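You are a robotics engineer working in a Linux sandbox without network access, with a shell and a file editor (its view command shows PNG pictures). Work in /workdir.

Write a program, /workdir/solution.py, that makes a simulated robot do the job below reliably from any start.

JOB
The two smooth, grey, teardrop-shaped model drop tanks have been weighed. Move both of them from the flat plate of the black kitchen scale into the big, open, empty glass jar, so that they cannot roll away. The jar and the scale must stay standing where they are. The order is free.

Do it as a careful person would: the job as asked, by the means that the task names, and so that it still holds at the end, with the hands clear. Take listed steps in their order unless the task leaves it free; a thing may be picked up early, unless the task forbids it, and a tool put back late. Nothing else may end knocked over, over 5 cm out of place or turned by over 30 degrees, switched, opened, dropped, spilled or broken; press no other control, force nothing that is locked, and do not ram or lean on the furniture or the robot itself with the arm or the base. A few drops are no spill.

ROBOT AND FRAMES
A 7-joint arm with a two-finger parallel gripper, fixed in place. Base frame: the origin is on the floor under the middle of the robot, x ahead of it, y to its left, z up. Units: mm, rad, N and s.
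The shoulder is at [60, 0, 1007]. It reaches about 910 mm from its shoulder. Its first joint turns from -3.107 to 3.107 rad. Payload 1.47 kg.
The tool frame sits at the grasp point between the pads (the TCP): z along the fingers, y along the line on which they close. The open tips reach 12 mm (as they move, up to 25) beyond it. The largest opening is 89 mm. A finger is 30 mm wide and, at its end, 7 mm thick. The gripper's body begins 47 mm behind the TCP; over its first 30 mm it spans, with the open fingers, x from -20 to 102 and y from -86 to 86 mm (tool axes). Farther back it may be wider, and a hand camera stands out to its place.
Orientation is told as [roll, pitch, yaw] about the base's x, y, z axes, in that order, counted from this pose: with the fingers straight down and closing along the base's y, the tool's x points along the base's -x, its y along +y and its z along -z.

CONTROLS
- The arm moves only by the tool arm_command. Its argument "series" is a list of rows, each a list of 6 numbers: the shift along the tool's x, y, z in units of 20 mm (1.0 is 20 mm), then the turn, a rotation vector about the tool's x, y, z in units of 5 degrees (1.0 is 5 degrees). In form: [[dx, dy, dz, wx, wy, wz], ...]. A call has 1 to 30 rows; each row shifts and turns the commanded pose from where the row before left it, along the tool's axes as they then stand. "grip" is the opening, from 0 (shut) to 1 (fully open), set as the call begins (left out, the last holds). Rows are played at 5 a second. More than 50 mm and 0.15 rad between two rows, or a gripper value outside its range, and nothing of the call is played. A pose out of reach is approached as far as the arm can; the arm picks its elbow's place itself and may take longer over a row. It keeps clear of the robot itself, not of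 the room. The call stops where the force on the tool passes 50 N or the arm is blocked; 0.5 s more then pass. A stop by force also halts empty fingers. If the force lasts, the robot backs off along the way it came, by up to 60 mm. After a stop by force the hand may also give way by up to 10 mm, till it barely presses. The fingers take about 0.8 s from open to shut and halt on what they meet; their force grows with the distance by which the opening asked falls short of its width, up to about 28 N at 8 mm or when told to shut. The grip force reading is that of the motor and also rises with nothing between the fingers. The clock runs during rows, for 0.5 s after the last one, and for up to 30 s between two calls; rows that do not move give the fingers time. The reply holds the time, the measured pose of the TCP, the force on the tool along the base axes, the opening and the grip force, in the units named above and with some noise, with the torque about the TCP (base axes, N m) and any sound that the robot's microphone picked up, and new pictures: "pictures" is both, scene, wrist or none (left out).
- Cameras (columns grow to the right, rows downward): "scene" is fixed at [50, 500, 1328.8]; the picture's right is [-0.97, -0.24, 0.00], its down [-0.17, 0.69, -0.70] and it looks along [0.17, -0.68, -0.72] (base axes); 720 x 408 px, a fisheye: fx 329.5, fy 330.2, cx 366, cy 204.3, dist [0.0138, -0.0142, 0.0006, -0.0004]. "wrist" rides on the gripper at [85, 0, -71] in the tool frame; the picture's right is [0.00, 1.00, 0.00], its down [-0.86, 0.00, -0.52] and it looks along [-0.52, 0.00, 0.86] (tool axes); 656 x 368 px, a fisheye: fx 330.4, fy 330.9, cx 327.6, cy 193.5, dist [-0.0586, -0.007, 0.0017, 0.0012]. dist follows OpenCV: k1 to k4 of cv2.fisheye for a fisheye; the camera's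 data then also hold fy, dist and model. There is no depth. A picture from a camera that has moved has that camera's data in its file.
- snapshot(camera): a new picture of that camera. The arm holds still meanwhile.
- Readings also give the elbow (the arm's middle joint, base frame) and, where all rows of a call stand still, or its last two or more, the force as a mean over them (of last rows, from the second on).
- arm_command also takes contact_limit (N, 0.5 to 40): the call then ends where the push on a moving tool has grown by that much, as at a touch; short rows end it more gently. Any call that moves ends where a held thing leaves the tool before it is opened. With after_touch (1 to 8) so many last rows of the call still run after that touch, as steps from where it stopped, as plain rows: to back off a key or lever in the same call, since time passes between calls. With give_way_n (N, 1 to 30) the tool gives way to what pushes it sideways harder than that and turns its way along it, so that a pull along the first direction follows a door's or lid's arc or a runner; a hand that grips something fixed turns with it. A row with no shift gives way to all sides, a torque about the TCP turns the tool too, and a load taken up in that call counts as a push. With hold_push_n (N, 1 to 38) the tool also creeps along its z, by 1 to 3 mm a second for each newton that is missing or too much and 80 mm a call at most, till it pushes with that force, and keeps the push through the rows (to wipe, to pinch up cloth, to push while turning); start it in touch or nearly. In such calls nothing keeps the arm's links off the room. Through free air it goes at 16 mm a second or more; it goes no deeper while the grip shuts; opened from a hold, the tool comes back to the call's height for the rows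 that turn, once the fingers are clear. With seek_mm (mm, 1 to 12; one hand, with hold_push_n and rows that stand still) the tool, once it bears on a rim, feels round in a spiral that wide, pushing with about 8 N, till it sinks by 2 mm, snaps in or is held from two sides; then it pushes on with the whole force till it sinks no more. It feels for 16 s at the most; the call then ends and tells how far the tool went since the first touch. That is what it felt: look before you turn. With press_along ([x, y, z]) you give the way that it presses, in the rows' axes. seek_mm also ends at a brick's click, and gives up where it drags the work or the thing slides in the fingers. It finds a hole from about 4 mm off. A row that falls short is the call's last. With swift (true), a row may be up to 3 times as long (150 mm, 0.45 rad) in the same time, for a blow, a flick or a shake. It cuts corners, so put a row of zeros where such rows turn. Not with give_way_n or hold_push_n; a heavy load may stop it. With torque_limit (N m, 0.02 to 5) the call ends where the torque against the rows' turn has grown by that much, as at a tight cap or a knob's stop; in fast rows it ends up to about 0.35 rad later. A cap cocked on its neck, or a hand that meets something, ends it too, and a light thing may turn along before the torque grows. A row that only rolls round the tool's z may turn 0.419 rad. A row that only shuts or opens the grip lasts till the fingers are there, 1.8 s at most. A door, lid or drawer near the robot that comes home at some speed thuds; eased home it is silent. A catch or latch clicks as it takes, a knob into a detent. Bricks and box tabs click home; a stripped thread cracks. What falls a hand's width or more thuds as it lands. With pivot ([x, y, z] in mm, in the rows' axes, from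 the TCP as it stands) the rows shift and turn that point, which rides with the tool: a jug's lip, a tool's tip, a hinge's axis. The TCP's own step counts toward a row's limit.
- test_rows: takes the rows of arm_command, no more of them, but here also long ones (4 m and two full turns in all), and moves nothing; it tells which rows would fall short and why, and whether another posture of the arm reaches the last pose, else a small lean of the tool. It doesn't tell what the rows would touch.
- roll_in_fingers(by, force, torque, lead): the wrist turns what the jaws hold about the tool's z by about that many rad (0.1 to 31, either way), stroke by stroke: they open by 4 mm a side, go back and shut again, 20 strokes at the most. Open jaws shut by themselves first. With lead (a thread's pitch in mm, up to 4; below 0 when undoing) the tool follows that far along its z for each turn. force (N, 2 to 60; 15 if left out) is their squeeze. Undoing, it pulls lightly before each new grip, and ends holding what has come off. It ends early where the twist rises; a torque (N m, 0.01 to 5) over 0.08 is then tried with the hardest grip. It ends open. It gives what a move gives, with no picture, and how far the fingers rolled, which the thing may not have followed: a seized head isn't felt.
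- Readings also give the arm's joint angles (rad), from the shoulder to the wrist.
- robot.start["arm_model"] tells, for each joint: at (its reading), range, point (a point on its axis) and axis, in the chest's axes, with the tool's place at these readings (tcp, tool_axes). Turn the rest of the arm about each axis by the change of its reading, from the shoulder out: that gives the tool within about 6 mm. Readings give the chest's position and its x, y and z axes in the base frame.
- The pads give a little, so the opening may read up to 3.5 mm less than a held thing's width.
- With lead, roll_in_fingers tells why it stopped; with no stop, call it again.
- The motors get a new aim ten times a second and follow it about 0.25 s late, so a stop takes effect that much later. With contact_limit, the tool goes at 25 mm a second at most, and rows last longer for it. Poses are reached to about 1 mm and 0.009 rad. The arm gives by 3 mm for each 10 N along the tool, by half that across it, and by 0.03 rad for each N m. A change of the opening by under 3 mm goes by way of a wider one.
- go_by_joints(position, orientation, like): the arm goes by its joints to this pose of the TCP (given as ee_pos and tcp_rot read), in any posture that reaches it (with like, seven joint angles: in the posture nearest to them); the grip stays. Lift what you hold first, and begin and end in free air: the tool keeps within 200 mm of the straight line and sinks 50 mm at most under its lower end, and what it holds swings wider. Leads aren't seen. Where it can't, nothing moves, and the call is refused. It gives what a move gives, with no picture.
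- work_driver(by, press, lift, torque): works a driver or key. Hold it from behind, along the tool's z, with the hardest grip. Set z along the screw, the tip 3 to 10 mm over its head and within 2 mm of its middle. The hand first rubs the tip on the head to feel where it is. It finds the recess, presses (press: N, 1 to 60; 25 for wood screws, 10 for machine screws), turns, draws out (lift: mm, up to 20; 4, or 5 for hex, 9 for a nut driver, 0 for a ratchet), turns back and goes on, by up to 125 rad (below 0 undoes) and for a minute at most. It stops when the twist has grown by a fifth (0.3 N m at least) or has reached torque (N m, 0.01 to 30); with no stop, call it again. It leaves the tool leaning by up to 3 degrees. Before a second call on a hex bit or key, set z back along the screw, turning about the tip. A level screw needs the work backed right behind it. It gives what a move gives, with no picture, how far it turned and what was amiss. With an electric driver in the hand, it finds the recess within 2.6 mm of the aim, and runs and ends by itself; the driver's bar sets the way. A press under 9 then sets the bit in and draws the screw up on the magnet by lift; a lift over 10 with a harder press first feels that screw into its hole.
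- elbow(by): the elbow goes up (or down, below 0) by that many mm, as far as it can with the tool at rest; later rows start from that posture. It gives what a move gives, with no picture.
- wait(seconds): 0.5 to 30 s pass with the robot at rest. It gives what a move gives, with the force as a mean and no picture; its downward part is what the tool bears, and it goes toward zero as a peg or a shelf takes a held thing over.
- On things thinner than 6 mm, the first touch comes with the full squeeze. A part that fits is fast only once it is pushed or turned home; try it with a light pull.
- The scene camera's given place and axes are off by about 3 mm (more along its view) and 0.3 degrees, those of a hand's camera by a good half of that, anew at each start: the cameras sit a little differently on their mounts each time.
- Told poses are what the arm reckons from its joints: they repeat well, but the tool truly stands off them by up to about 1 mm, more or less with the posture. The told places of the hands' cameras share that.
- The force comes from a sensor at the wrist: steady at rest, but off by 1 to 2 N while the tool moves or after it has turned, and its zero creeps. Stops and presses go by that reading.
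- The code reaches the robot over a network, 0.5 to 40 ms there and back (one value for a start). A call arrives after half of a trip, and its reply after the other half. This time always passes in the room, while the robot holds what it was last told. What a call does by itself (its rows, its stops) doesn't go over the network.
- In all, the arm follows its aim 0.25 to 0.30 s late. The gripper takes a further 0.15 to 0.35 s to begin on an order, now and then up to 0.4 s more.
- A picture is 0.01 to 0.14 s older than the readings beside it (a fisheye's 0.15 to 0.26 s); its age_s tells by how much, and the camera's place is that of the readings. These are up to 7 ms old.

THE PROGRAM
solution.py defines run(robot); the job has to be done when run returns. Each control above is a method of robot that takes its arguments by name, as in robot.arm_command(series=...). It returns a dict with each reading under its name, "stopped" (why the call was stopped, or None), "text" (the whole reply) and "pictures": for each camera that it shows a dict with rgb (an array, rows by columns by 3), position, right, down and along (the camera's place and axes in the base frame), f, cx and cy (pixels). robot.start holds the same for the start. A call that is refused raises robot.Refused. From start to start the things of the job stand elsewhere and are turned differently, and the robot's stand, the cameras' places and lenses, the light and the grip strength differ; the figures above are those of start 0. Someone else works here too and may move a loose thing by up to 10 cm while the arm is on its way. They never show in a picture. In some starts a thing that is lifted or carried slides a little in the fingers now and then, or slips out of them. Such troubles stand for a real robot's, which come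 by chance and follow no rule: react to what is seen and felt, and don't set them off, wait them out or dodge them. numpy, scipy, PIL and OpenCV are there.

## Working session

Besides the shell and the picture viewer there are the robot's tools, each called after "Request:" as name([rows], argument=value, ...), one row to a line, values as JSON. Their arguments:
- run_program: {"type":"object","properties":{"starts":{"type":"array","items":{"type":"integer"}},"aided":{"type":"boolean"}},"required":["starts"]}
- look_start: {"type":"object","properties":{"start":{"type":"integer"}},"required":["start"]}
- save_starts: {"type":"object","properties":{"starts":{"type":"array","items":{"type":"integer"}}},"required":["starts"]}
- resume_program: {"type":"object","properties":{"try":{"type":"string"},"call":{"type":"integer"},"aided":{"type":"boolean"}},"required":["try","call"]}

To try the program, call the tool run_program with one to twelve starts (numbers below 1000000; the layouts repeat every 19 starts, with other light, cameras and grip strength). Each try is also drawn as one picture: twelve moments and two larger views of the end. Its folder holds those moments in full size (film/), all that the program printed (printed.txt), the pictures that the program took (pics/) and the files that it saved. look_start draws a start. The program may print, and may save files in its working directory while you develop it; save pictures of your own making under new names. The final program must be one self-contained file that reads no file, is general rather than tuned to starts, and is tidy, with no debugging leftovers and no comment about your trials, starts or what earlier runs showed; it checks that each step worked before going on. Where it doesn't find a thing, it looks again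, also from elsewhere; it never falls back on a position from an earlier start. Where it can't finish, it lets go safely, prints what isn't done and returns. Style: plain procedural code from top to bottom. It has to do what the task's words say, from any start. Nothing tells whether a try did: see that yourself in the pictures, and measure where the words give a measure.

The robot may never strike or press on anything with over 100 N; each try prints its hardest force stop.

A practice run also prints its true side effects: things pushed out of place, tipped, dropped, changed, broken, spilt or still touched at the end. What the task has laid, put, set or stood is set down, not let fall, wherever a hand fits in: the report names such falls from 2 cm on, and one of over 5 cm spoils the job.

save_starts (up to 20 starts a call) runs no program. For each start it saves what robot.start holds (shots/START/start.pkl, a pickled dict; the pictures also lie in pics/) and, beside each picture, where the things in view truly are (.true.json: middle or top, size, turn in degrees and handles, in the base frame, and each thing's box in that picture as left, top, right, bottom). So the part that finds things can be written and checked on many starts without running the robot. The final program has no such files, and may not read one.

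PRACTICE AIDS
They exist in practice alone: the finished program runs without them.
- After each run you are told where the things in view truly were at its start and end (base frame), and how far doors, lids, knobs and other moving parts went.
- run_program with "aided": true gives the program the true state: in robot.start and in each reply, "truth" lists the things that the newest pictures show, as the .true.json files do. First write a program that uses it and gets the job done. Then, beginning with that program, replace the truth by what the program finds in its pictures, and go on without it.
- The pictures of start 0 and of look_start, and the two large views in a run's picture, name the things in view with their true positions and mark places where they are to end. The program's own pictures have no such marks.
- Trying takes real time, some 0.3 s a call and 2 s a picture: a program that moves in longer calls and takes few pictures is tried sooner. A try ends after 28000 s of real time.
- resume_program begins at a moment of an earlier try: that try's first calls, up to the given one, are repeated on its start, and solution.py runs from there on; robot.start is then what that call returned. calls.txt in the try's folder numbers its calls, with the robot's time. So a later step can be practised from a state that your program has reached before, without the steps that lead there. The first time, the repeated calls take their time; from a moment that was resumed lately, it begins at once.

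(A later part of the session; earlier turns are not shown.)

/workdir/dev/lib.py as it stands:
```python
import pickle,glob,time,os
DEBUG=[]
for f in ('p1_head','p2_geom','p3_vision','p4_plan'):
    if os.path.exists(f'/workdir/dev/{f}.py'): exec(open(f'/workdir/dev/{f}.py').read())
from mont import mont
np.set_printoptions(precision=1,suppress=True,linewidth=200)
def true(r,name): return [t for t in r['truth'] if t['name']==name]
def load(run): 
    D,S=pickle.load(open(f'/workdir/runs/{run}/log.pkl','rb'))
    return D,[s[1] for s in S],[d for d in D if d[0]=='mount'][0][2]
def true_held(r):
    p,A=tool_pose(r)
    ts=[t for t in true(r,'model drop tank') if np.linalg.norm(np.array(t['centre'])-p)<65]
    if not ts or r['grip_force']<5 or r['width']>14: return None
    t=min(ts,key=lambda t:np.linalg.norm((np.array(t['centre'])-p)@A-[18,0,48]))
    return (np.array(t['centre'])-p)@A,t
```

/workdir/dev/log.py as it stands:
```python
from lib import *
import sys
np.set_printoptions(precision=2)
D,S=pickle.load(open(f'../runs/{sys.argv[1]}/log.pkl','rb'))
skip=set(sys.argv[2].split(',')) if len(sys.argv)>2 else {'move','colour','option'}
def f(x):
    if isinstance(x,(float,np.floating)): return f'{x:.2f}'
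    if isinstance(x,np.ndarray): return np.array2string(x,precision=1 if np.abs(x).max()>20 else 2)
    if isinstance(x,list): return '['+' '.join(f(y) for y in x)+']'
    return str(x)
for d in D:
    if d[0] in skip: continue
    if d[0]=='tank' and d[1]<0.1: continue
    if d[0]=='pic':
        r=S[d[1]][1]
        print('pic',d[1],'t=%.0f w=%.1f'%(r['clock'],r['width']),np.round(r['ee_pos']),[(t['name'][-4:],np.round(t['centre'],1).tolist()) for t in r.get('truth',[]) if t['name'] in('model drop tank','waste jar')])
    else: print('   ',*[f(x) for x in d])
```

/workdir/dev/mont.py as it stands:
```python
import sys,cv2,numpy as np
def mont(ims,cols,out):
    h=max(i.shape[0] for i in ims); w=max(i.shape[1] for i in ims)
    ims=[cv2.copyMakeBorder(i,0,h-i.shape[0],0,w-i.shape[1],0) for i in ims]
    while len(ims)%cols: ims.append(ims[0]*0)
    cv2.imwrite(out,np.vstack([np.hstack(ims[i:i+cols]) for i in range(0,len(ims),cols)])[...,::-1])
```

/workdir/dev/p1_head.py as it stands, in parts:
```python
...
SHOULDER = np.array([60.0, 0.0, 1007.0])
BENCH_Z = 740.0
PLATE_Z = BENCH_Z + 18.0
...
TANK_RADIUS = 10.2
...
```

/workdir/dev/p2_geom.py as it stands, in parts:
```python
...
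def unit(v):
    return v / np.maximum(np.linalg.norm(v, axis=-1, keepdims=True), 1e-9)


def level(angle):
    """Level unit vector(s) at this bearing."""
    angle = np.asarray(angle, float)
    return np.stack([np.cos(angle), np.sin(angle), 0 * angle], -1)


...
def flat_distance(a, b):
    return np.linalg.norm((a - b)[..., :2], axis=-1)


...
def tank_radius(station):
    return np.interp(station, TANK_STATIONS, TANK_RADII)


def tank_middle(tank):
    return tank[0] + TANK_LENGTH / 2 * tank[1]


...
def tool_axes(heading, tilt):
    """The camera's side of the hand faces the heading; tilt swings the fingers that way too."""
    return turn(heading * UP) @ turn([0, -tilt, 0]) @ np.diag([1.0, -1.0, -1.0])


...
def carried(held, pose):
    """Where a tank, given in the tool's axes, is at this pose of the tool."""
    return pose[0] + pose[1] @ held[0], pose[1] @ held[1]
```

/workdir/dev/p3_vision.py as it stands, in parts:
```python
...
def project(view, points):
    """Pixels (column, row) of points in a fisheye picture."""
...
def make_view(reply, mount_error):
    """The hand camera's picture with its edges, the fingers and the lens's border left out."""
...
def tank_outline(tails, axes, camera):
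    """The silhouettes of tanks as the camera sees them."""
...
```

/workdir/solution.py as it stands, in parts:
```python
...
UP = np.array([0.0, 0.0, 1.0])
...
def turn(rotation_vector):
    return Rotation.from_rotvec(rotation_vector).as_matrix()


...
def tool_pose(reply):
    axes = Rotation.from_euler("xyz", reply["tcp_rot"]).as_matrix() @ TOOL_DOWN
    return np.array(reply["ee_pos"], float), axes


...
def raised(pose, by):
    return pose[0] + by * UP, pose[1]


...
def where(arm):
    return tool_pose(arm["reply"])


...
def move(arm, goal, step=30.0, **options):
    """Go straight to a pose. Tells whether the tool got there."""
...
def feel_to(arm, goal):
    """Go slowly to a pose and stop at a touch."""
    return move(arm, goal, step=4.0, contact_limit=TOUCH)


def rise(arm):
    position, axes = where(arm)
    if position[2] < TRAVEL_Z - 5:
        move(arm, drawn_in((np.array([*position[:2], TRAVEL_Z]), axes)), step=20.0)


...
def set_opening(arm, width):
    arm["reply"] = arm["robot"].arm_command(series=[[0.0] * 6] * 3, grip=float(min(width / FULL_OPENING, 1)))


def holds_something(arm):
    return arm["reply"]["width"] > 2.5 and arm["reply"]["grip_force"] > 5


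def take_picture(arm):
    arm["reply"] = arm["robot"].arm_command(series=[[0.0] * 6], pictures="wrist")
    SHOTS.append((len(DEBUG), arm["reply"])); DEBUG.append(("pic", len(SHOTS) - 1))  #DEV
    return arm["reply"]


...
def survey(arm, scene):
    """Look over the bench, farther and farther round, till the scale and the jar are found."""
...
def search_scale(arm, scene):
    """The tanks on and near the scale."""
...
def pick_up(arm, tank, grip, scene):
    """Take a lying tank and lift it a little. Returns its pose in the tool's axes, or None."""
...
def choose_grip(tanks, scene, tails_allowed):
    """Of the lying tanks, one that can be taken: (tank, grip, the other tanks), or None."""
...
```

```bash
cd /workdir/dev; python3 log.py 006_start3 colour,option,tank | cut -c1-230 | head -90
```

```text
    move 5.50 [ 285.4  483.7 1012. ] 1.19 [ 1.46 -0.15 -0.32  2.28 -0.09  0.46  0.07] 88.80
pic 0 t=6 w=88.8 [ 285.  484. 1012.] [('tank', [522.0, 328.0, 769.0]), (' jar', [437.0, 508.0, 786.0]), ('tank', [611.0, 312.0, 769.0])]
    move 8.20 [ 436.1  376.1 1010.5] 1.22 [ 1.3  -0.16 -0.51  2.29 -0.17  0.46  0.12] 88.80
pic 1 t=9 w=88.8 [ 436.  376. 1011.] [('tank', [522.0, 328.0, 769.0]), (' jar', [437.0, 508.0, 786.0]), ('tank', [611.0, 312.0, 769.0])]
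    move 11.00 [ 544.   225.5 1010.9] 0.97 [ 1.07 -0.17 -0.63  2.27 -0.2   0.47  0.15] 88.80
pic 2 t=12 w=88.8 [ 544.  226. 1011.] [('tank', [522.0, 328.0, 769.0]), (' jar', [437.0, 508.0, 786.0]), ('tank', [611.0, 312.0, 769.0])]
    mount 0.59 [-1.95  1.5   2.48]
    jar 0.63 0.20 [435.6 508.1]
    move 18.20 [524.3 354.5 930.3] 1.23 [ 1.22  0.17 -0.56  2.2   0.27  0.26 -0.2 ] 88.80
pic 3 t=20 w=88.8 [523. 355. 930.] [('tank', [522.0, 328.0, 769.0]), (' jar', [437.0, 508.0, 786.0]), ('tank', [611.0, 312.0, 769.0])]
    move 21.00 [569.9 285.5 931.4] 1.06 [ 1.11  0.17 -0.59  2.2   0.32  0.26 -0.24] 88.80
pic 4 t=22 w=88.8 [571. 285. 932.] [('tank', [522.0, 328.0, 769.0]), (' jar', [437.0, 508.0, 786.0]), ('tank', [611.0, 312.0, 769.0])]
    grip [609.7 313.5 768.2] {'by_tail': True, 'roll': 0, 'opening': 30, 'tilt': 50, 'way': 1}
    move 26.80 [576.5 280.6 930.8] 1.10 [ 0.57  0.17 -0.03  2.15  1.8   0.19 -1.96] 29.70
    move 28.80 [576.2 279.3 830.8] 1.53 [ 0.6   0.38 -0.11  2.11  2.23  0.32 -2.42] 29.70
pic 5 t=30 w=29.7 [576. 279. 831.] [('tank', [522.0, 328.0, 769.0]), (' jar', [437.0, 508.0, 786.0]), ('tank', [611.0, 312.0, 769.0])]
    move 31.20 [575.4 277.  815.3] 0.86 [ 0.56  0.41 -0.08  2.11  2.27  0.36 -2.49] 29.70
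    move 33.40 [575.4 278.3 786.9] 0.51 [ 0.58  0.49 -0.11  2.09  2.35  0.41 -2.57] 29.70
    move 36.90 [575.9 277.8 831.9] 0.44 [ 0.56  0.38 -0.08  2.12  2.22  0.33 -2.43] 7.60
    move 38.50 [575.3 278.8 930.4] 1.23 [ 0.54  0.16  0.    2.17  1.74  0.2  -1.92] 7.60
    STOP 39.50 stopped in row 3: the held thing left the tool; the commanded pose is now the measured one 235.46 [0.52 0.13 -0.01 2.19 1.39 0.31 -1.69]
    move 39.50 [564.2 289.4 934.2] 235.46 [ 0.52  0.13 -0.01  2.19  1.39  0.31 -1.69] 0.00
    move 44.30 [387.  441.9 963.9] 0.58 [ 0.85  0.23  0.16  1.79 -0.23  1.08 -1.83] 0.00
pic 6 t=45 w=0.0 [387. 442. 964.] [('tank', [522.0, 328.0, 769.0]), (' jar', [437.0, 508.0, 786.0]), ('tank', [690.0, 545.0, 750.0])]
    move 46.70 [414.  584.3 965.3] 1.39 [ 1.02  0.78  0.13  0.93 -0.26  1.39 -1.8 ] 0.00
pic 7 t=47 w=0.0 [413. 584. 964.] [('tank', [522.0, 328.0, 769.0]), (' jar', [437.0, 508.0, 786.0]), ('tank', [690.0, 545.0, 750.0])]
    jar 0.63 0 [435.6 508.6]
    inside []
    move 51.60 [387.3 441.3 964.2] 0.77 [ 0.85  0.22  0.15  1.8  -0.22  1.07 -1.84] 0.00
pic 8 t=52 w=0.0 [387. 442. 964.] [('tank', [522.0, 328.0, 769.0]), (' jar', [437.0, 508.0, 786.0]), ('tank', [690.0, 545.0, 750.0])]
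    move 54.80 [414.7 584.  963.9] 0.89 [ 1.02  0.79  0.12  0.93 -0.27  1.39 -1.79] 0.00
pic 9 t=56 w=0.0 [415. 584. 964.] [('tank', [522.0, 328.0, 769.0]), (' jar', [437.0, 508.0, 786.0]), ('tank', [690.0, 545.0, 750.0])]
    jar 0.61 0.09 [435.8 508.6]
    inside []
    move 65.50 [523.  355.3 930.5] 0.59 [ 0.84  0.14 -0.18  2.21  0.07  0.24 -0.05] 88.80
pic 10 t=66 w=88.8 [523. 355. 930.] [('tank', [522.0, 328.0, 769.0]), (' jar', [437.0, 508.0, 786.0]), ('tank', [690.0, 545.0, 750.0])]
    move 67.50 [570.1 284.4 930.2] 0.87 [ 0.73  0.15 -0.22  2.21  0.12  0.25 -0.09] 88.80
pic 11 t=68 w=88.8 [570. 284. 930.] [('tank', [522.0, 328.0, 769.0]), (' jar', [437.0, 508.0, 786.0]), ('tank', [690.0, 545.0, 750.0])]
    grip [522.6 329.1 768.2] {'by_tail': False, 'roll': 0, 'opening': 38, 'tilt': 0, 'way': 1}
    move 77.90 [511.1 328.1 930.4] 0.71 [ 0.5   0.33  0.15  1.74 -0.06  1.09 -2.6 ] 38.00
    move 79.80 [510.9 327.1 828.9] 0.74 [ 0.53  0.45  0.11  1.85 -0.07  0.84 -2.6 ] 38.00
pic 12 t=81 w=38.0 [511. 327. 829.] [('tank', [522.0, 328.0, 769.0]), (' jar', [437.0, 508.0, 786.0]), ('tank', [690.0, 545.0, 750.0])]
    move 82.40 [511.4 327.4 812.7] 0.97 [ 0.52  0.48  0.12  1.85 -0.07  0.81 -2.62] 38.00
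    move 84.60 [511.2 327.6 784.5] 0.54 [ 0.53  0.54  0.11  1.87 -0.09  0.74 -2.59] 38.00
    move 87.90 [511.6 327.6 829.6] 0.40 [ 0.51  0.46  0.13  1.85 -0.08  0.84 -2.6 ] 19.10
    move 93.40 [577.7 343.2 829.4] 0.55 [ 0.77  0.66 -0.23  1.53  0.18  0.96 -0.97] 19.10
    move 96.30 [578.1 343.1 784.2] 0.45 [ 0.75  0.73 -0.21  1.55  0.19  0.88 -0.98] 19.10
    move 99.70 [577.  342.8 829.5] 1.18 [ 0.75  0.66 -0.22  1.53  0.16  0.96 -0.96] 32.70
    move 101.40 [578.  343.2 929.2] 1.34 [ 0.74  0.56 -0.22  1.4   0.12  1.2  -0.94] 32.70
    move 105.90 [522.8 355.3 931.4] 0.80 [ 0.96  0.15 -0.3   2.21  0.14  0.26 -0.11] 88.80
pic 13 t=107 w=88.8 [523. 355. 931.] [('tank', [574.0, 332.0, 769.0]), (' jar', [437.0, 508.0, 786.0]), ('tank', [690.0, 545.0, 750.0])]
    move 108.70 [569.7 285.5 930.4] 1.26 [ 0.87  0.15 -0.36  2.2   0.15  0.26 -0.11] 88.80
pic 14 t=110 w=88.8 [570. 284. 931.] [('tank', [574.0, 332.0, 769.0]), (' jar', [437.0, 508.0, 786.0]), ('tank', [690.0, 545.0, 750.0])]
    grip [573.7 331.9 768.2] {'by_tail': True, 'roll': 0, 'opening': 30, 'tilt': 50, 'way': 1}
    move 117.20 [568.3 285.4 930.3] 0.59 [ 0.38  0.27 -0.1   2.01  1.21  0.89 -2.  ] 29.70
    move 119.30 [568.2 285.4 831.7] 0.47 [ 0.35  0.46 -0.05  2.01  1.38  0.81 -2.24] 29.70
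pic 15 t=120 w=29.7 [568. 285. 832.] [('tank', [574.0, 332.0, 769.0]), (' jar', [437.0, 508.0, 786.0]), ('tank', [690.0, 545.0, 750.0])]
    move 122.70 [569.4 283.4 815.5] 0.90 [ 0.34  0.5  -0.04  2.    1.38  0.81 -2.26] 29.70
    move 124.90 [568.3 283.9 787.1] 0.47 [ 0.33  0.56 -0.03  1.98  1.44  0.8  -2.34] 29.70
    move 128.20 [568.7 283.4 831.9] 0.50 [ 0.33  0.46 -0.04  2.01  1.36  0.82 -2.24] 7.90
    move 129.80 [568.6 283.9 930. ] 0.51 [ 0.34  0.27 -0.06  2.01  1.19  0.89 -2.  ] 7.90
    STOP 131.00 stopped in row 4: the held thing left the tool; the commanded pose is now the measured one 208.19 [0.39 0.28 -0.05 1.92 0.91 0.98 -1.88]
    move 131.00 [542.4 306.2 935.6] 208.19 [ 0.39  0.28 -0.05  1.92  0.91  0.98 -1.88] 0.00
    move 134.60 [388.5 442.4 963.4] 1.61 [ 0.87  0.22  0.13  1.8  -0.22  1.06 -1.84] 0.00
pic 16 t=135 w=0.0 [389. 442. 964.] [('tank', [480.0, 456.0, 749.0]), (' jar', [437.0, 508.0, 786.0]), ('tank', [690.0, 545.0, 750.0])]
    move 137.10 [413.9 584.9 962.1] 1.88 [ 1.03  0.8   0.1   0.92 -0.25  1.4  -1.8 ] 0.00
pic 17 t=138 w=0.0 [414. 585. 963.] [('tank', [480.0, 456.0, 749.0]), (' jar', [437.0, 508.0, 786.0]), ('tank', [690.0, 545.0, 750.0])]
    jar 0.59 0.10 [435.8 508.6]
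    inside []
    move 142.10 [387.2 441.  963.7] 0.93 [ 0.88  0.22  0.13  1.8  -0.22  1.07 -1.84] 0.00
pic 18 t=143 w=0.0 [387. 441. 964.] [('tank', [480.0, 456.0, 749.0]), (' jar', [437.0, 508.0, 786.0]), ('tank', [690.0, 545.0, 750.0])]
    move 144.60 [414.3 584.9 963.6] 0.42 [ 1.01  0.8   0.15  0.92 -0.28  1.4  -1.79] 0.00
pic 19 t=145 w=0.0 [414. 585. 965.] [('tank', [480.0, 456.0, 749.0]), (' jar', [437.0, 508.0, 786.0]), ('tank', [690.0, 545.0, 750.0])]
    jar 0.58 0.09 [436.  508.4]
    inside [[412.1 517.  779.9]]
    move 155.30 [524.1 354.  932. ] 1.16 [ 0.86  0.14 -0.21  2.21  0.09  0.26 -0.07] 88.80
pic 20 t=156 w=88.8 [524. 354. 932.] [('tank', [480.0, 456.0, 749.0]), (' jar', [437.0, 508.0, 786.0]), ('tank', [690.0, 545.0, 750.0])]
    move 157.30 [570.3 283.5 931.4] 0.58 [ 0.77  0.15 -0.26  2.21  0.11  0.26 -0.08] 88.80
pic 21 t=158 w=88.8 [570. 283. 931.] [('tank', [480.0, 456.0, 749.0]), (' jar', [437.0, 508.0, 786.0]), ('tank', [690.0, 545.0, 750.0])]
    move 165.20 [387.9 441.3 963.7] 0.81 [ 0.88  0.22  0.12  1.8  -0.22  1.06 -1.84] 88.80
pic 22 t=166 w=88.8 [388. 442. 964.] [('tank', [480.0, 456.0, 749.0]), (' jar', [437.0, 508.0, 786.0]), ('tank', [690.0, 545.0, 750.0])]
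    move 167.70 [413.6 584.6 963.3] 1.12 [ 1.01  0.79  0.15  0.93 -0.28  1.39 -1.79] 88.80
pic 23 t=168 w=88.8 [414. 585. 964.] [('tank', [480.0, 456.0, 749.0]), (' jar', [437.0, 508.0, 786.0]), ('tank', [690.0, 545.0, 750.0])]
    jar 0.60 0.11 [435.7 508.4]
    inside [[415.  515.4 793.6]]
    move 173.10 [353.4 510.1 964. ] 0.43 [ 1.12  0.51 -0.03  1.35 -0.12  1.4  -0.85] 88.80
pic 24 t=174 w=88.8 [354. 510. 964.] [('tank', [480.0, 456.0, 749.0]), (' jar', [437.0, 508.0, 786.0]), ('tank', [690.0, 545.0, 750.0])]
    move 175.30 [447.8 514.3 963.4] 0.87 [ 1.    0.77 -0.04  0.94 -0.12  1.53 -1.  ] 88.80
pic 25 t=176 w=88.8 [448. 514. 964.] [('tank', [480.0, 456.0, 749.0]), (' jar', [437.0, 508.0, 786.0]), ('tank', [690.0, 545.0, 750.0])]
    jar 0.58 0.12 [435.9 508.9]
```

```bash
cd /workdir/dev; cat > x1.py <<'E'

DEBUG, SHOTS = [], []
def run(robot):
    import pickle
    arm = {"robot": robot, "reply": robot.start, "mount_error": np.zeros(3), "held": None}
    scene = {"scale": None, "jar": None, "inside": []}
    survey(arm, scene)
    def rel():
        r=take_picture(arm); p,A=tool_pose(r)
        ts=[t for t in r['truth'] if t['name']=='model drop tank']
        t=min(ts,key=lambda t:np.linalg.norm(np.array(t['centre'])-p))
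        return np.round((np.array(t['centre'])-p)@A).tolist(), t['tilt']
    for by_tail in (False, True):
        set_opening(arm, 89)
        tanks = search_scale(arm, scene)
        tank, grip, others = choose_grip(tanks, scene, by_tail)
        held = pick_up(arm, tank, grip, scene)
        if held is None: continue
        p0=where(arm); arm['held']=held
        print(grip['by_tail'], arm['reply']['width'], arm['reply']['grip_force'], rel())
        ws=[]
        for k in range(16):
            move(arm,(p0[0]+[[0,0,50],[-25,25,70],[0,25,30],[0,0,0]][k%4],turn(UP*[0,.3,0,0][k%4])@p0[1]))
            ws.append(arm['reply']['width'])
            if k%2: ws.append(rel())
            if not holds_something(arm): break
        print(*ws)
        if holds_something(arm):
            feel_to(arm,raised(p0,-45)); set_opening(arm,34)
        rise(arm)
E
cat p[1-6]_*.py x1.py > ../solution.py
```

```text
(no output)
```

Request:
run_program(starts=[3,4,6], aided=true)

```text
start 3: the program ran to its end; ended at 84 s after 58 calls; force stops 0; side effects: none; picture: runs/007_start3/film.png
truly, at the start (base frame, mm): model drop tank middle [522.0, 328.0, 769.0], turned 7.0 degrees; waste jar middle [437.0, 508.0, 786.0], turned -129.0 degrees; model drop tank middle [611.0, 312.0, 769.0], turned -135.0 degrees; kitchen scale tare button middle [558.0, 240.0, 759.0], slid to -0.0 (shut 0.0, open 2.0)
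truly, at the end (base frame, mm): model drop tank middle [522.0, 332.0, 769.0], turned 7.0 degrees; waste jar middle [437.0, 508.0, 786.0], turned -129.0 degrees; model drop tank middle [614.0, 311.0, 769.0], turned -135.0 degrees; kitchen scale tare button middle [558.0, 240.0, 759.0], slid to -0.0 (shut 0.0, open 2.0); kitchen scale middle [580.0, 339.0, 749.0], turned -45.0 degrees; art brush middle [615.0, 502.0, 745.0], turned -37.0 degrees; left model wing middle [815.0, 292.0, 747.0], turned -45.0 degrees; sponge middle [778.0, 537.0, 756.0]; spare mixing cup middle [566.0, 693.0, 759.0], turned 35.0 degrees
truly, parts that move: kitchen scale tare button slides from 0 (shut) to 2 (open) mm: -0 at the start, -0 to -0 on the way, -0 at the end
The tank is no longer where it was; looking again.
True 7.6 26.8 ([18.0, 1.0, 49.0], 1)
7.6 7.6 ([18.0, 2.0, 49.0], 1) 7.6 7.6 ([18.0, 1.0, 49.0], 1) 7.6 7.6 ([18.0, 1.0, 49.0], 1) 7.6 7.6 ([18.0, 2.0, 49.0], 1) 7.6 7.6 ([18.0, 1.0, 49.0], 1) 7.6 7.6 ([18.0, 2.0, 49.0], 1) 7.6 6.3 ([18.0, 1.0, 50.0], 3) 6.3 6.3 ([18.0, 1.0, 51.0], 3)

start 4: the program ran to its end; ended at 102 s after 69 calls; force stops 0; side effects: none; picture: runs/007_start4/film.png
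truly, at the start (base frame, mm): model drop tank middle [549.0, 315.0, 769.0], turned -121.0 degrees; waste jar middle [461.0, 478.0, 786.0], turned 46.0 degrees; model drop tank middle [622.0, 263.0, 769.0], turned -99.0 degrees; kitchen scale tare button middle [593.0, 204.0, 759.0], slid to -0.0 (shut 0.0, open 2.0)
truly, at the end (base frame, mm): model drop tank middle [551.0, 315.0, 769.0], turned -121.0 degrees; waste jar middle [461.0, 478.0, 786.0], turned 46.0 degrees; model drop tank middle [632.0, 294.0, 769.0], turned -102.0 degrees; kitchen scale tare button middle [593.0, 204.0, 759.0], slid to -0.0 (shut 0.0, open 2.0); kitchen scale middle [615.0, 304.0, 749.0], turned -45.0 degrees; left model wing middle [850.0, 256.0, 747.0], turned -45.0 degrees; art brush middle [651.0, 467.0, 745.0], turned -37.0 degrees; sponge middle [813.0, 502.0, 756.0]
truly, parts that move: kitchen scale tare button slides from 0 (shut) to 2 (open) mm: -0 at the start, -0 to -0 on the way, -0 at the end; airbrush trigger slides from 0 (shut) to 4 (open) mm: -0 at the start, -0 to -0 on the way, -0 at the end
False 19.1 23.8 ([-12.0, 1.0, 15.0], 2)
19.1 19.1 ([-13.0, 1.0, 15.0], 2) 19.1 19.1 ([-13.0, 0.0, 15.0], 1) 19.1 19.1 ([-12.0, 0.0, 15.0], 2) 19.1 19.1 ([-12.0, 0.0, 15.0], 1) 19.1 19.1 ([-12.0, -0.0, 15.0], 2) 19.1 19.1 ([-12.0, 1.0, 15.0], 2) 19.1 19.1 ([-13.0, -0.0, 15.0], 2) 19.1 19.1 ([-12.0, 1.0, 15.0], 1)
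True 8.2 23.9 ([17.0, 2.0, 48.0], 17)
8.2 8.2 ([17.0, 1.0, 48.0], 17) 8.2 0.0 ([4.0, 3.0, 101.0], 18)

start 6: the program ran to its end; ended at 100 s after 67 calls; force stops 0; side effects: none; picture: runs/007_start6/film.png
truly, at the start (base frame, mm): model drop tank middle [656.0, 405.0, 769.0], turned -160.0 degrees; waste jar middle [484.0, 588.0, 786.0], turned -125.0 degrees; model drop tank middle [705.0, 290.0, 769.0], turned 41.0 degrees; kitchen scale tare button middle [629.0, 240.0, 759.0], slid to -0.0 (shut 0.0, open 2.0); kitchen scale middle [650.0, 340.0, 749.0], turned -45.0 degrees
truly, at the end (base frame, mm): model drop tank middle [775.0, 483.0, 752.0], turned -126.0 degrees; waste jar middle [484.0, 588.0, 786.0], turned -125.0 degrees; model drop tank middle [703.0, 292.0, 769.0], turned 40.0 degrees; kitchen scale middle [650.0, 340.0, 749.0], turned -45.0 degrees; art brush middle [686.0, 504.0, 745.0], turned -40.0 degrees; kitchen scale tare button middle [629.0, 240.0, 759.0], slid to -0.0 (shut 0.0, open 2.0); sponge middle [850.0, 539.0, 756.0]; left model wing middle [886.0, 292.0, 747.0], turned -45.0 degrees; spare mixing cup middle [636.0, 693.0, 759.0], turned 35.0 degrees; spare mixing cup middle [572.0, 693.0, 759.0], turned -5.0 degrees; paint stirrer middle [467.0, 686.0, 742.0], turned -47.0 degrees; waste jar lid middle [795.0, 676.0, 746.0], turned -45.0 degrees; paint stirrer middle [485.0, 718.0, 742.0], turned -41.0 degrees; spare mixing cup middle [594.0, 764.0, 759.0], turned -45.0 degrees
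truly, parts that move: kitchen scale tare button slides from 0 (shut) to 2 (open) mm: -0 at the start, -0 to -0 on the way, -0 at the end
False 19.6 27.7 ([-12.0, 1.0, 16.0], 1)
19.6 19.6 ([-10.0, 0.0, 16.0], 2) 19.6 19.6 ([-10.0, 1.0, 16.0], 2) 19.6 19.6 ([-10.0, 0.0, 16.0], 2) 19.6 19.2 ([-4.0, 0.0, 18.0], 4) 19.2 19.2 ([-4.0, 1.0, 19.0], 4) 19.2 19.2 ([-4.0, -0.0, 18.0], 4) 19.2 19.2 ([-4.0, 1.0, 18.0], 4) 19.2 19.2 ([-4.0, 0.0, 19.0], 4)
True 7.3 27.7 ([18.0, 2.0, 50.0], 18)
5.6 5.6 ([18.0, 1.0, 52.0], 19) 0.0
```

```bash
cd /workdir/dev; cat > t10.py <<'E'
from lib import *
np.set_printoptions(precision=2)
st=np.arange(34,102,3.); out=[]
for run,i,c,sl,sk in (('005_start0',28,(17.5,-1.1,48.9),50.7,-.01),('005_start0',27,(17.5,-1.1,48.9),50.7,-.01),('005_start2',7,(18.4,1.7,49.8),48.9,.04),('005_start2',25,(17.5,1,49.2),49,.03),('005_start2',28,(17.5,1,49.2),49,.03)):
    D,S,me=load(run); r=S[i]; v=make_view(r,me); sl=np.radians(sl)
    a=unit(np.array([np.cos(sl),sk,np.sin(sl)])); up=np.array([np.sin(sl),0,-np.cos(sl)]); h=(np.array(c)-1.8*up-51.25*a,a); t=carried(h,v['tool']); sw=unit(np.cross(t[0]-v['position'],t[1]))
    row=[]
    g=cv2.GaussianBlur(v['rgb'].astype(np.float32).mean(2),(0,0),0.6)
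    for s in st:
        rr=tank_radius(s)+np.arange(-1.8,1.8,0.05); w=0
        for side in(-1,1):
            p=sum(map_coordinates(g,project(v,t[0]+(s+ds)*t[1]+side*(rr[:,None]+tank_radius(s+ds)-tank_radius(s))*sw).T[::-1],order=3) for ds in(-.5,0,.5))
            w+=rr[np.abs(np.gradient(p)).argmax()]
        row.append(w/2)
    out.append(row)
print(st); print(np.median(out,0)); print(np.std(out,0)); print(tank_radius(st))
for k in range(19):
    import json
    T=[]
    for f in glob.glob(f'../shots/{k}/pics/*true.json'):
        j=json.load(open(f)); T+= j if isinstance(j,list) else j.get('things',[])
    j=[t for t in T if t['name']=='waste jar']
    if j: c=np.array(j[0]['centre']); print(k,c[:2],round(flat_distance(c,SHOULDER)),round((c[0]+c[1])/2**.5),end=' | ')
E
python3 t10.py
cat > t11.py <<'E'
from lib import *
from scipy.optimize import minimize
np.set_printoptions(precision=1)
stations=np.arange(0,103,2.5)
for tilt in (0,20,35,45,50,55,60,65,70):
  out=[]
  for room_min in (2,3,4):
    th=np.radians(tilt); a=np.array([np.cos(th),0,np.sin(th)]); n=np.array([np.sin(th),0,-np.cos(th)])
    over=np.array([-15,0,25])+8.7*n
    ahead=min(8.7/np.tan(th+1e-6),(30-8.7*np.sin(th))/np.cos(th))
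    tail=over+(ahead+57)*a
    body=tail-stations[:,None]*a
    F=np.array([[x,s*(11.25+y),25-b] for x in np.linspace(-15,15,31) for s in(1,) for y in(7,) for b in range(0,40)])
    best=(99,)
    for lean in range(0,45,2):
        R=turn([0,-np.radians(lean),0])@tool_axes(0,th-np.pi/2)
        B=body@R.T; H=F@R.T; H=H-B[0]; B=B-B[0]
        for x in np.arange(-20,30,1.):
            for d in np.arange(min(best[0],45),-1,-.5):
                b=B+[x,0,4+d]; h=H+[x,0,4+d]
                inward,above=26.5-np.hypot(h[:,0],h[:,1]),h[:,2]-92
                off=np.where((inward>0)&(above>0),np.hypot(inward,above),np.maximum(inward,above)).min()
                inward,above=np.interp(b[:,2],[70,80],[31,26.5])-np.abs(b[:,0]),b[:,2]-92
                ob=(np.where((inward>0)&(above>0),np.hypot(inward,above),np.maximum(inward,above))-tank_radius(stations)).min()
                if off<room_min or ob<room_min-1: break
                best=(float(d),lean,float(x))
    out.append(best)
  print(tilt,out)
E
python3 t11.py
```

```text
[ 34.  37.  40.  43.  46.  49.  52.  55.  58.  61.  64.  67.  70.  73.  76.  79.  82.  85.  88.  91.  94.  97. 100.]
[ 7.75  8.15  8.5   8.83  9.25  9.45 10.02 10.11 10.24 10.29 10.4  10.43 10.46 10.2  10.23  9.84  9.68  9.1   8.3   7.65  6.63  5.35  3.16]
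[0.34 0.14 0.17 0.19 0.21 0.29 0.15 0.16 0.18 0.51 0.2  0.23 0.21 0.29 0.35 0.43 0.1  0.18 0.16 0.28 0.32 0.24 0.27]
[ 7.5   7.9   8.3   8.7   9.1   9.37  9.64  9.91 10.04 10.11 10.18 10.16 10.09 10.02  9.78  9.44  9.1   8.5   7.9   7.02  6.    4.35  2.33]
0 [374. 490.] 582 611 | 1 [453. 509.] 643 680 | 2 [364. 545.] 624 643 | 3 [437. 508.] 633 668 | 4 [461. 478.] 624 664 | 5 [266. 471.] 514 521 | 6 [484. 588.] 725 758 | 7 [291. 392.] 455 483 | 8 [384. 451.] 555 590 | 9 [387. 362.] 488 530 | 10 [384. 583.] 667 684 | 11 [337. 436.] 517 547 | 12 [385. 392.] 509 549 | 13 [372. 415.] 519 556 | 14 [281. 672.] 707 674 | 15 [326. 581.] 639 641 | 16 [381. 535.] 624 648 | 17 [394. 343.] 479 521 | 18 [300. 488.] 544 557 | 0 [(28.5, 24, 20.0), (30.0, 24, 21.0), (31.5, 22, 20.0)]
20 [(22.5, 18, 11.0), (24.0, 18, 11.0), (26.0, 16, 9.0)]
35 [(27.0, 14, 5.0), (29.0, 14, 5.0), (30.5, 12, 2.0)]
45 [(27.5, 10, 1.0), (29.0, 8, -2.0), (31.0, 6, -5.0)]
50 [(26.5, 34, 28.0), (29.5, 8, -1.0), (31.0, 4, -7.0)]
55 [(20.5, 28, 21.0), (29.5, 6, -3.0), (31.0, 4, -6.0)]
60 [(14.0, 24, 17.0), (29.5, 2, -7.0), (31.5, 6, -3.0)]
65 [(7.5, 20, 13.0), (30.0, 2, -6.0), (32.0, 4, -5.0)]
70 [(-0.5, 22, 16.0), (30.5, 0, -8.0), (32.0, 0, -9.0)]
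```

```bash
cd /workdir/dev; python3 log.py 006_start5 move,option | cut -c1-150 | awk '/^pic 10 /,/^pic 19 /' | grep -v 'tank 0.1'; echo; python3 log.py 006_start3 move,option | cut -c1-170 | awk '/^pic 20 /,/^pic 22 /;/^pic 28 /,/^pic 40 /' | grep -v 'tank 0.1[0-4]'
```

```text
pic 10 t=65 w=88.8 [526. 355. 931.] [('tank', [541.0, 316.0, 769.0]), (' jar', [266.0, 471.0, 786.0]), ('tank', [170.0, 456.0, 11.0])]
pic 11 t=69 w=88.8 [572. 282. 931.] [('tank', [541.0, 316.0, 769.0]), (' jar', [266.0, 471.0, 786.0]), ('tank', [170.0, 456.0, 11.0])]
    tank 0.38 [542.7 317.5 768.2]
    colour [-0.51 -0.48 -0.52]
    tank 0.20 [663.2 392.1 768.2]
    tank 0.20 [630.9 424.1 768.2]
    tank 0.20 [663.2 391.9 768.2]
    grip [542.7 317.5 768.2] {'by_tail': True, 'roll': 0, 'opening': 30, 'tilt': 50, 'way': 1}
pic 12 t=77 w=29.6 [508. 286. 832.] [('tank', [541.0, 316.0, 769.0]), (' jar', [266.0, 471.0, 786.0]), ('tank', [170.0, 456.0, 11.0])]
    tank 0.24 [543.1 316.7 768.2]
    tank 0.24 [631.8 471.7 750.2]
    tank 0.20 [542.5 318.  768.2]
pic 13 t=83 w=88.8 [525. 355. 930.] [('tank', [541.0, 316.0, 769.0]), (' jar', [266.0, 471.0, 786.0]), ('tank', [170.0, 456.0, 11.0])]
pic 14 t=85 w=88.8 [571. 284. 931.] [('tank', [541.0, 316.0, 769.0]), (' jar', [266.0, 471.0, 786.0]), ('tank', [170.0, 456.0, 11.0])]
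    tank 0.39 [542.4 317.3 768.2]
    colour [-0.5  -0.48 -0.51]
    grip [542.4 317.3 768.2] {'by_tail': True, 'roll': 0, 'opening': 30, 'tilt': 50, 'way': 1}
pic 15 t=93 w=30.0 [508. 286. 832.] [('tank', [541.0, 316.0, 769.0]), (' jar', [266.0, 471.0, 786.0]), ('tank', [170.0, 456.0, 11.0])]
    tank 0.24 [543.  316.5 768.2]
    tank 0.24 [542.1 317.3 768.2]
    tank 0.21 [623.1 452.  768.2]
pic 16 t=100 w=88.8 [524. 354. 931.] [('tank', [541.0, 316.0, 769.0]), (' jar', [266.0, 471.0, 786.0]), ('tank', [170.0, 456.0, 11.0])]
pic 17 t=102 w=88.8 [570. 284. 930.] [('tank', [541.0, 316.0, 769.0]), (' jar', [266.0, 471.0, 786.0]), ('tank', [170.0, 456.0, 11.0])]
    tank 0.38 [542.6 317.4 768.2]
    colour [-0.5  -0.47 -0.52]
    tank 0.20 [631.3 423.6 768.2]
    tank 0.20 [663.5 391.7 768.2]
    grip [542.6 317.4 768.2] {'by_tail': False, 'roll': 0, 'opening': 38, 'tilt': 0, 'way': 1}
pic 18 t=110 w=38.1 [551. 326. 830.] [('tank', [541.0, 316.0, 769.0]), (' jar', [266.0, 471.0, 786.0]), ('tank', [170.0, 456.0, 11.0])]
    tank 0.20 [543.6 317.2 768.2]
pic 19 t=117 w=88.8 [524. 355. 931.] [('tank', [541.0, 316.0, 769.0]), (' jar', [266.0, 471.0, 786.0]), ('tank', [170.0, 456.0, 11.0])]

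pic 20 t=156 w=88.8 [524. 354. 932.] [('tank', [480.0, 456.0, 749.0]), (' jar', [437.0, 508.0, 786.0]), ('tank', [690.0, 545.0, 750.0])]
pic 21 t=158 w=88.8 [570. 283. 931.] [('tank', [480.0, 456.0, 749.0]), (' jar', [437.0, 508.0, 786.0]), ('tank', [690.0, 545.0, 750.0])]
    tank 0.19 [630.8 423.3 768.2]
    tank 0.19 [664.2 390.3 768.2]
    tank 0.18 [662.2 392.5 768.2]
    tank 0.17 [629.1 424.9 768.2]
pic 22 t=166 w=88.8 [388. 442. 964.] [('tank', [480.0, 456.0, 749.0]), (' jar', [437.0, 508.0, 786.0]), ('tank', [690.0, 545.0, 750.0])]
pic 28 t=196 w=88.8 [414. 479. 936.] [('tank', [480.0, 456.0, 749.0]), (' jar', [437.0, 508.0, 786.0]), ('tank', [690.0, 545.0, 750.0])]
    tank 0.26 [477.7 458.9 750.2]
    tank 0.25 [477.5 458.7 750.2]
    tank 0.19 [628.4 427.2 768.2]
    tank 0.17 [656.9 398.4 768.2]
    tank 0.16 [630.8 424.6 768.2]
pic 29 t=200 w=88.8 [140. 455. 936.] [('tank', [480.0, 456.0, 749.0]), (' jar', [437.0, 508.0, 786.0]), ('tank', [690.0, 545.0, 750.0])]
pic 30 t=204 w=88.8 [278. 410. 935.] [('tank', [480.0, 456.0, 749.0]), (' jar', [437.0, 508.0, 786.0]), ('tank', [690.0, 545.0, 750.0])]
    tank 0.19 [477.7 455.5 750.2]
    tank 0.18 [478.5 456.3 750.2]
pic 31 t=207 w=88.8 [387. 327. 936.] [('tank', [480.0, 456.0, 749.0]), (' jar', [437.0, 508.0, 786.0]), ('tank', [690.0, 545.0, 750.0])]
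pic 32 t=210 w=88.8 [469. 217. 936.] [('tank', [480.0, 456.0, 749.0]), (' jar', [437.0, 508.0, 786.0]), ('tank', [690.0, 545.0, 750.0])]
pic 33 t=214 w=88.8 [516.  81. 936.] [('tank', [480.0, 456.0, 749.0]), (' jar', [437.0, 508.0, 786.0]), ('tank', [690.0, 545.0, 750.0])]
    tank 0.17 [665.2   1.2 750.2]
    tank 0.16 [673.1 -12.7 750.2]
    tank 0.16 [ 731.4 -145.9  750.2]
    tank 0.15 [ 733.4 -143.2  750.2]
    tank 0.15 [ 766.9 -108.1  750.2]
pic 34 t=218 w=88.8 [733. 119. 936.] [('tank', [480.0, 456.0, 749.0]), (' jar', [437.0, 508.0, 786.0]), ('tank', [690.0, 545.0, 750.0])]
    tank 0.22 [909.1 -91.2 750.2]
    tank 0.20 [978.1 -24.4 750.2]
    tank 0.19 [941.6 -59.3 750.2]
    tank 0.17 [953.7 -47.4 750.2]
    tank 0.16 [969.9 -34.  750.2]
pic 35 t=222 w=88.8 [663. 320. 936.] [('tank', [480.0, 456.0, 749.0]), (' jar', [437.0, 508.0, 786.0]), ('tank', [690.0, 545.0, 750.0])]
pic 36 t=226 w=88.8 [543. 483. 936.] [('tank', [480.0, 456.0, 749.0]), (' jar', [437.0, 508.0, 786.0]), ('tank', [690.0, 545.0, 750.0])]
    tank 0.26 [479.3 459.6 750.2]
pic 37 t=229 w=88.8 [380. 602. 936.] [('tank', [480.0, 456.0, 749.0]), (' jar', [437.0, 508.0, 786.0]), ('tank', [690.0, 545.0, 750.0])]
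    tank 0.15 [622.4 435.7 768.2]
pic 38 t=233 w=88.8 [178. 671. 936.] [('tank', [480.0, 456.0, 749.0]), (' jar', [437.0, 508.0, 786.0]), ('tank', [690.0, 545.0, 750.0])]
    tank 0.15 [331.  822.6 750.2]
```

```bash
cd /workdir/dev; cat >> lib.py <<'E'
def true_lying(t):
    a=-level(np.radians(t['yaw'])); c=np.array(t['centre'],float); c[2]=(PLATE_Z if c[2]>760 else BENCH_Z)+TANK_RADIUS
    return c-51.25*a,a
def crop(v,P,half=110,K=2,img=None,tanks=()):
    im=(255*(v['rgb']/255.)**0.7).astype(np.uint8) if img is None else img
    im=cv2.resize(im,None,fx=K,fy=K,interpolation=cv2.INTER_CUBIC)
    for t in tanks:
        for p in project(v,tank_outline(t[0][None],t[1][None],v['position'])[0][0]): cv2.circle(im,tuple((K*p+(K-1)/2).round().astype(int)),1,(0,255,0),-1)
    return cv2.getRectSubPix(im,(2*half*K,2*half*K),tuple(map(float,K*project(v,P))))
def edgeim(v,kind='solid'): return np.repeat((np.abs(v['edges'][kind,'sharp'])*255).clip(0,255).astype(np.uint8)[...,None],3,2)
E
cat > t12.py <<'E'
from lib import *
a,b=[],[]
for run,i,k in (('006_start5',12,0),('006_start5',18,0),('006_start3',28,0),('006_start3',36,1),('006_start4',29,1)):
    D,S,me=load(run); r=S[i]; v=make_view(r,me); t=true_lying(true(r,'model drop tank')[k]); print(true(r,'model drop tank')[k])
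    a.append(crop(v,tank_middle(t),95)); b.append(crop(v,tank_middle(t),95,img=edgeim(v),tanks=[t]))
mont(a+b,5,'o.png')
E
python3 t12.py
```

```text
{'name': 'model drop tank', 'centre': [541.0, 316.0, 769.0], 'size': [103.0, 20.0, 24.0], 'yaw': -137.0, 'tilt': 1, 'foot_top_z': [757.0, 782.0]}
{'name': 'model drop tank', 'centre': [541.0, 316.0, 769.0], 'size': [103.0, 20.0, 24.0], 'yaw': -137.0, 'tilt': 1, 'foot_top_z': [757.0, 782.0]}
{'name': 'model drop tank', 'centre': [480.0, 456.0, 749.0], 'size': [103.0, 20.0, 24.0], 'yaw': 34.0, 'tilt': 90, 'foot_top_z': [739.0, 760.0]}
{'name': 'model drop tank', 'centre': [690.0, 545.0, 750.0], 'size': [102.0, 20.0, 24.0], 'yaw': -98.0, 'tilt': 54, 'foot_top_z': [734.0, 766.0]}
{'name': 'model drop tank', 'centre': [628.0, 446.0, 748.0], 'size': [102.0, 20.0, 24.0], 'yaw': 163.0, 'tilt': 126, 'foot_top_z': [733.0, 764.0]}
```

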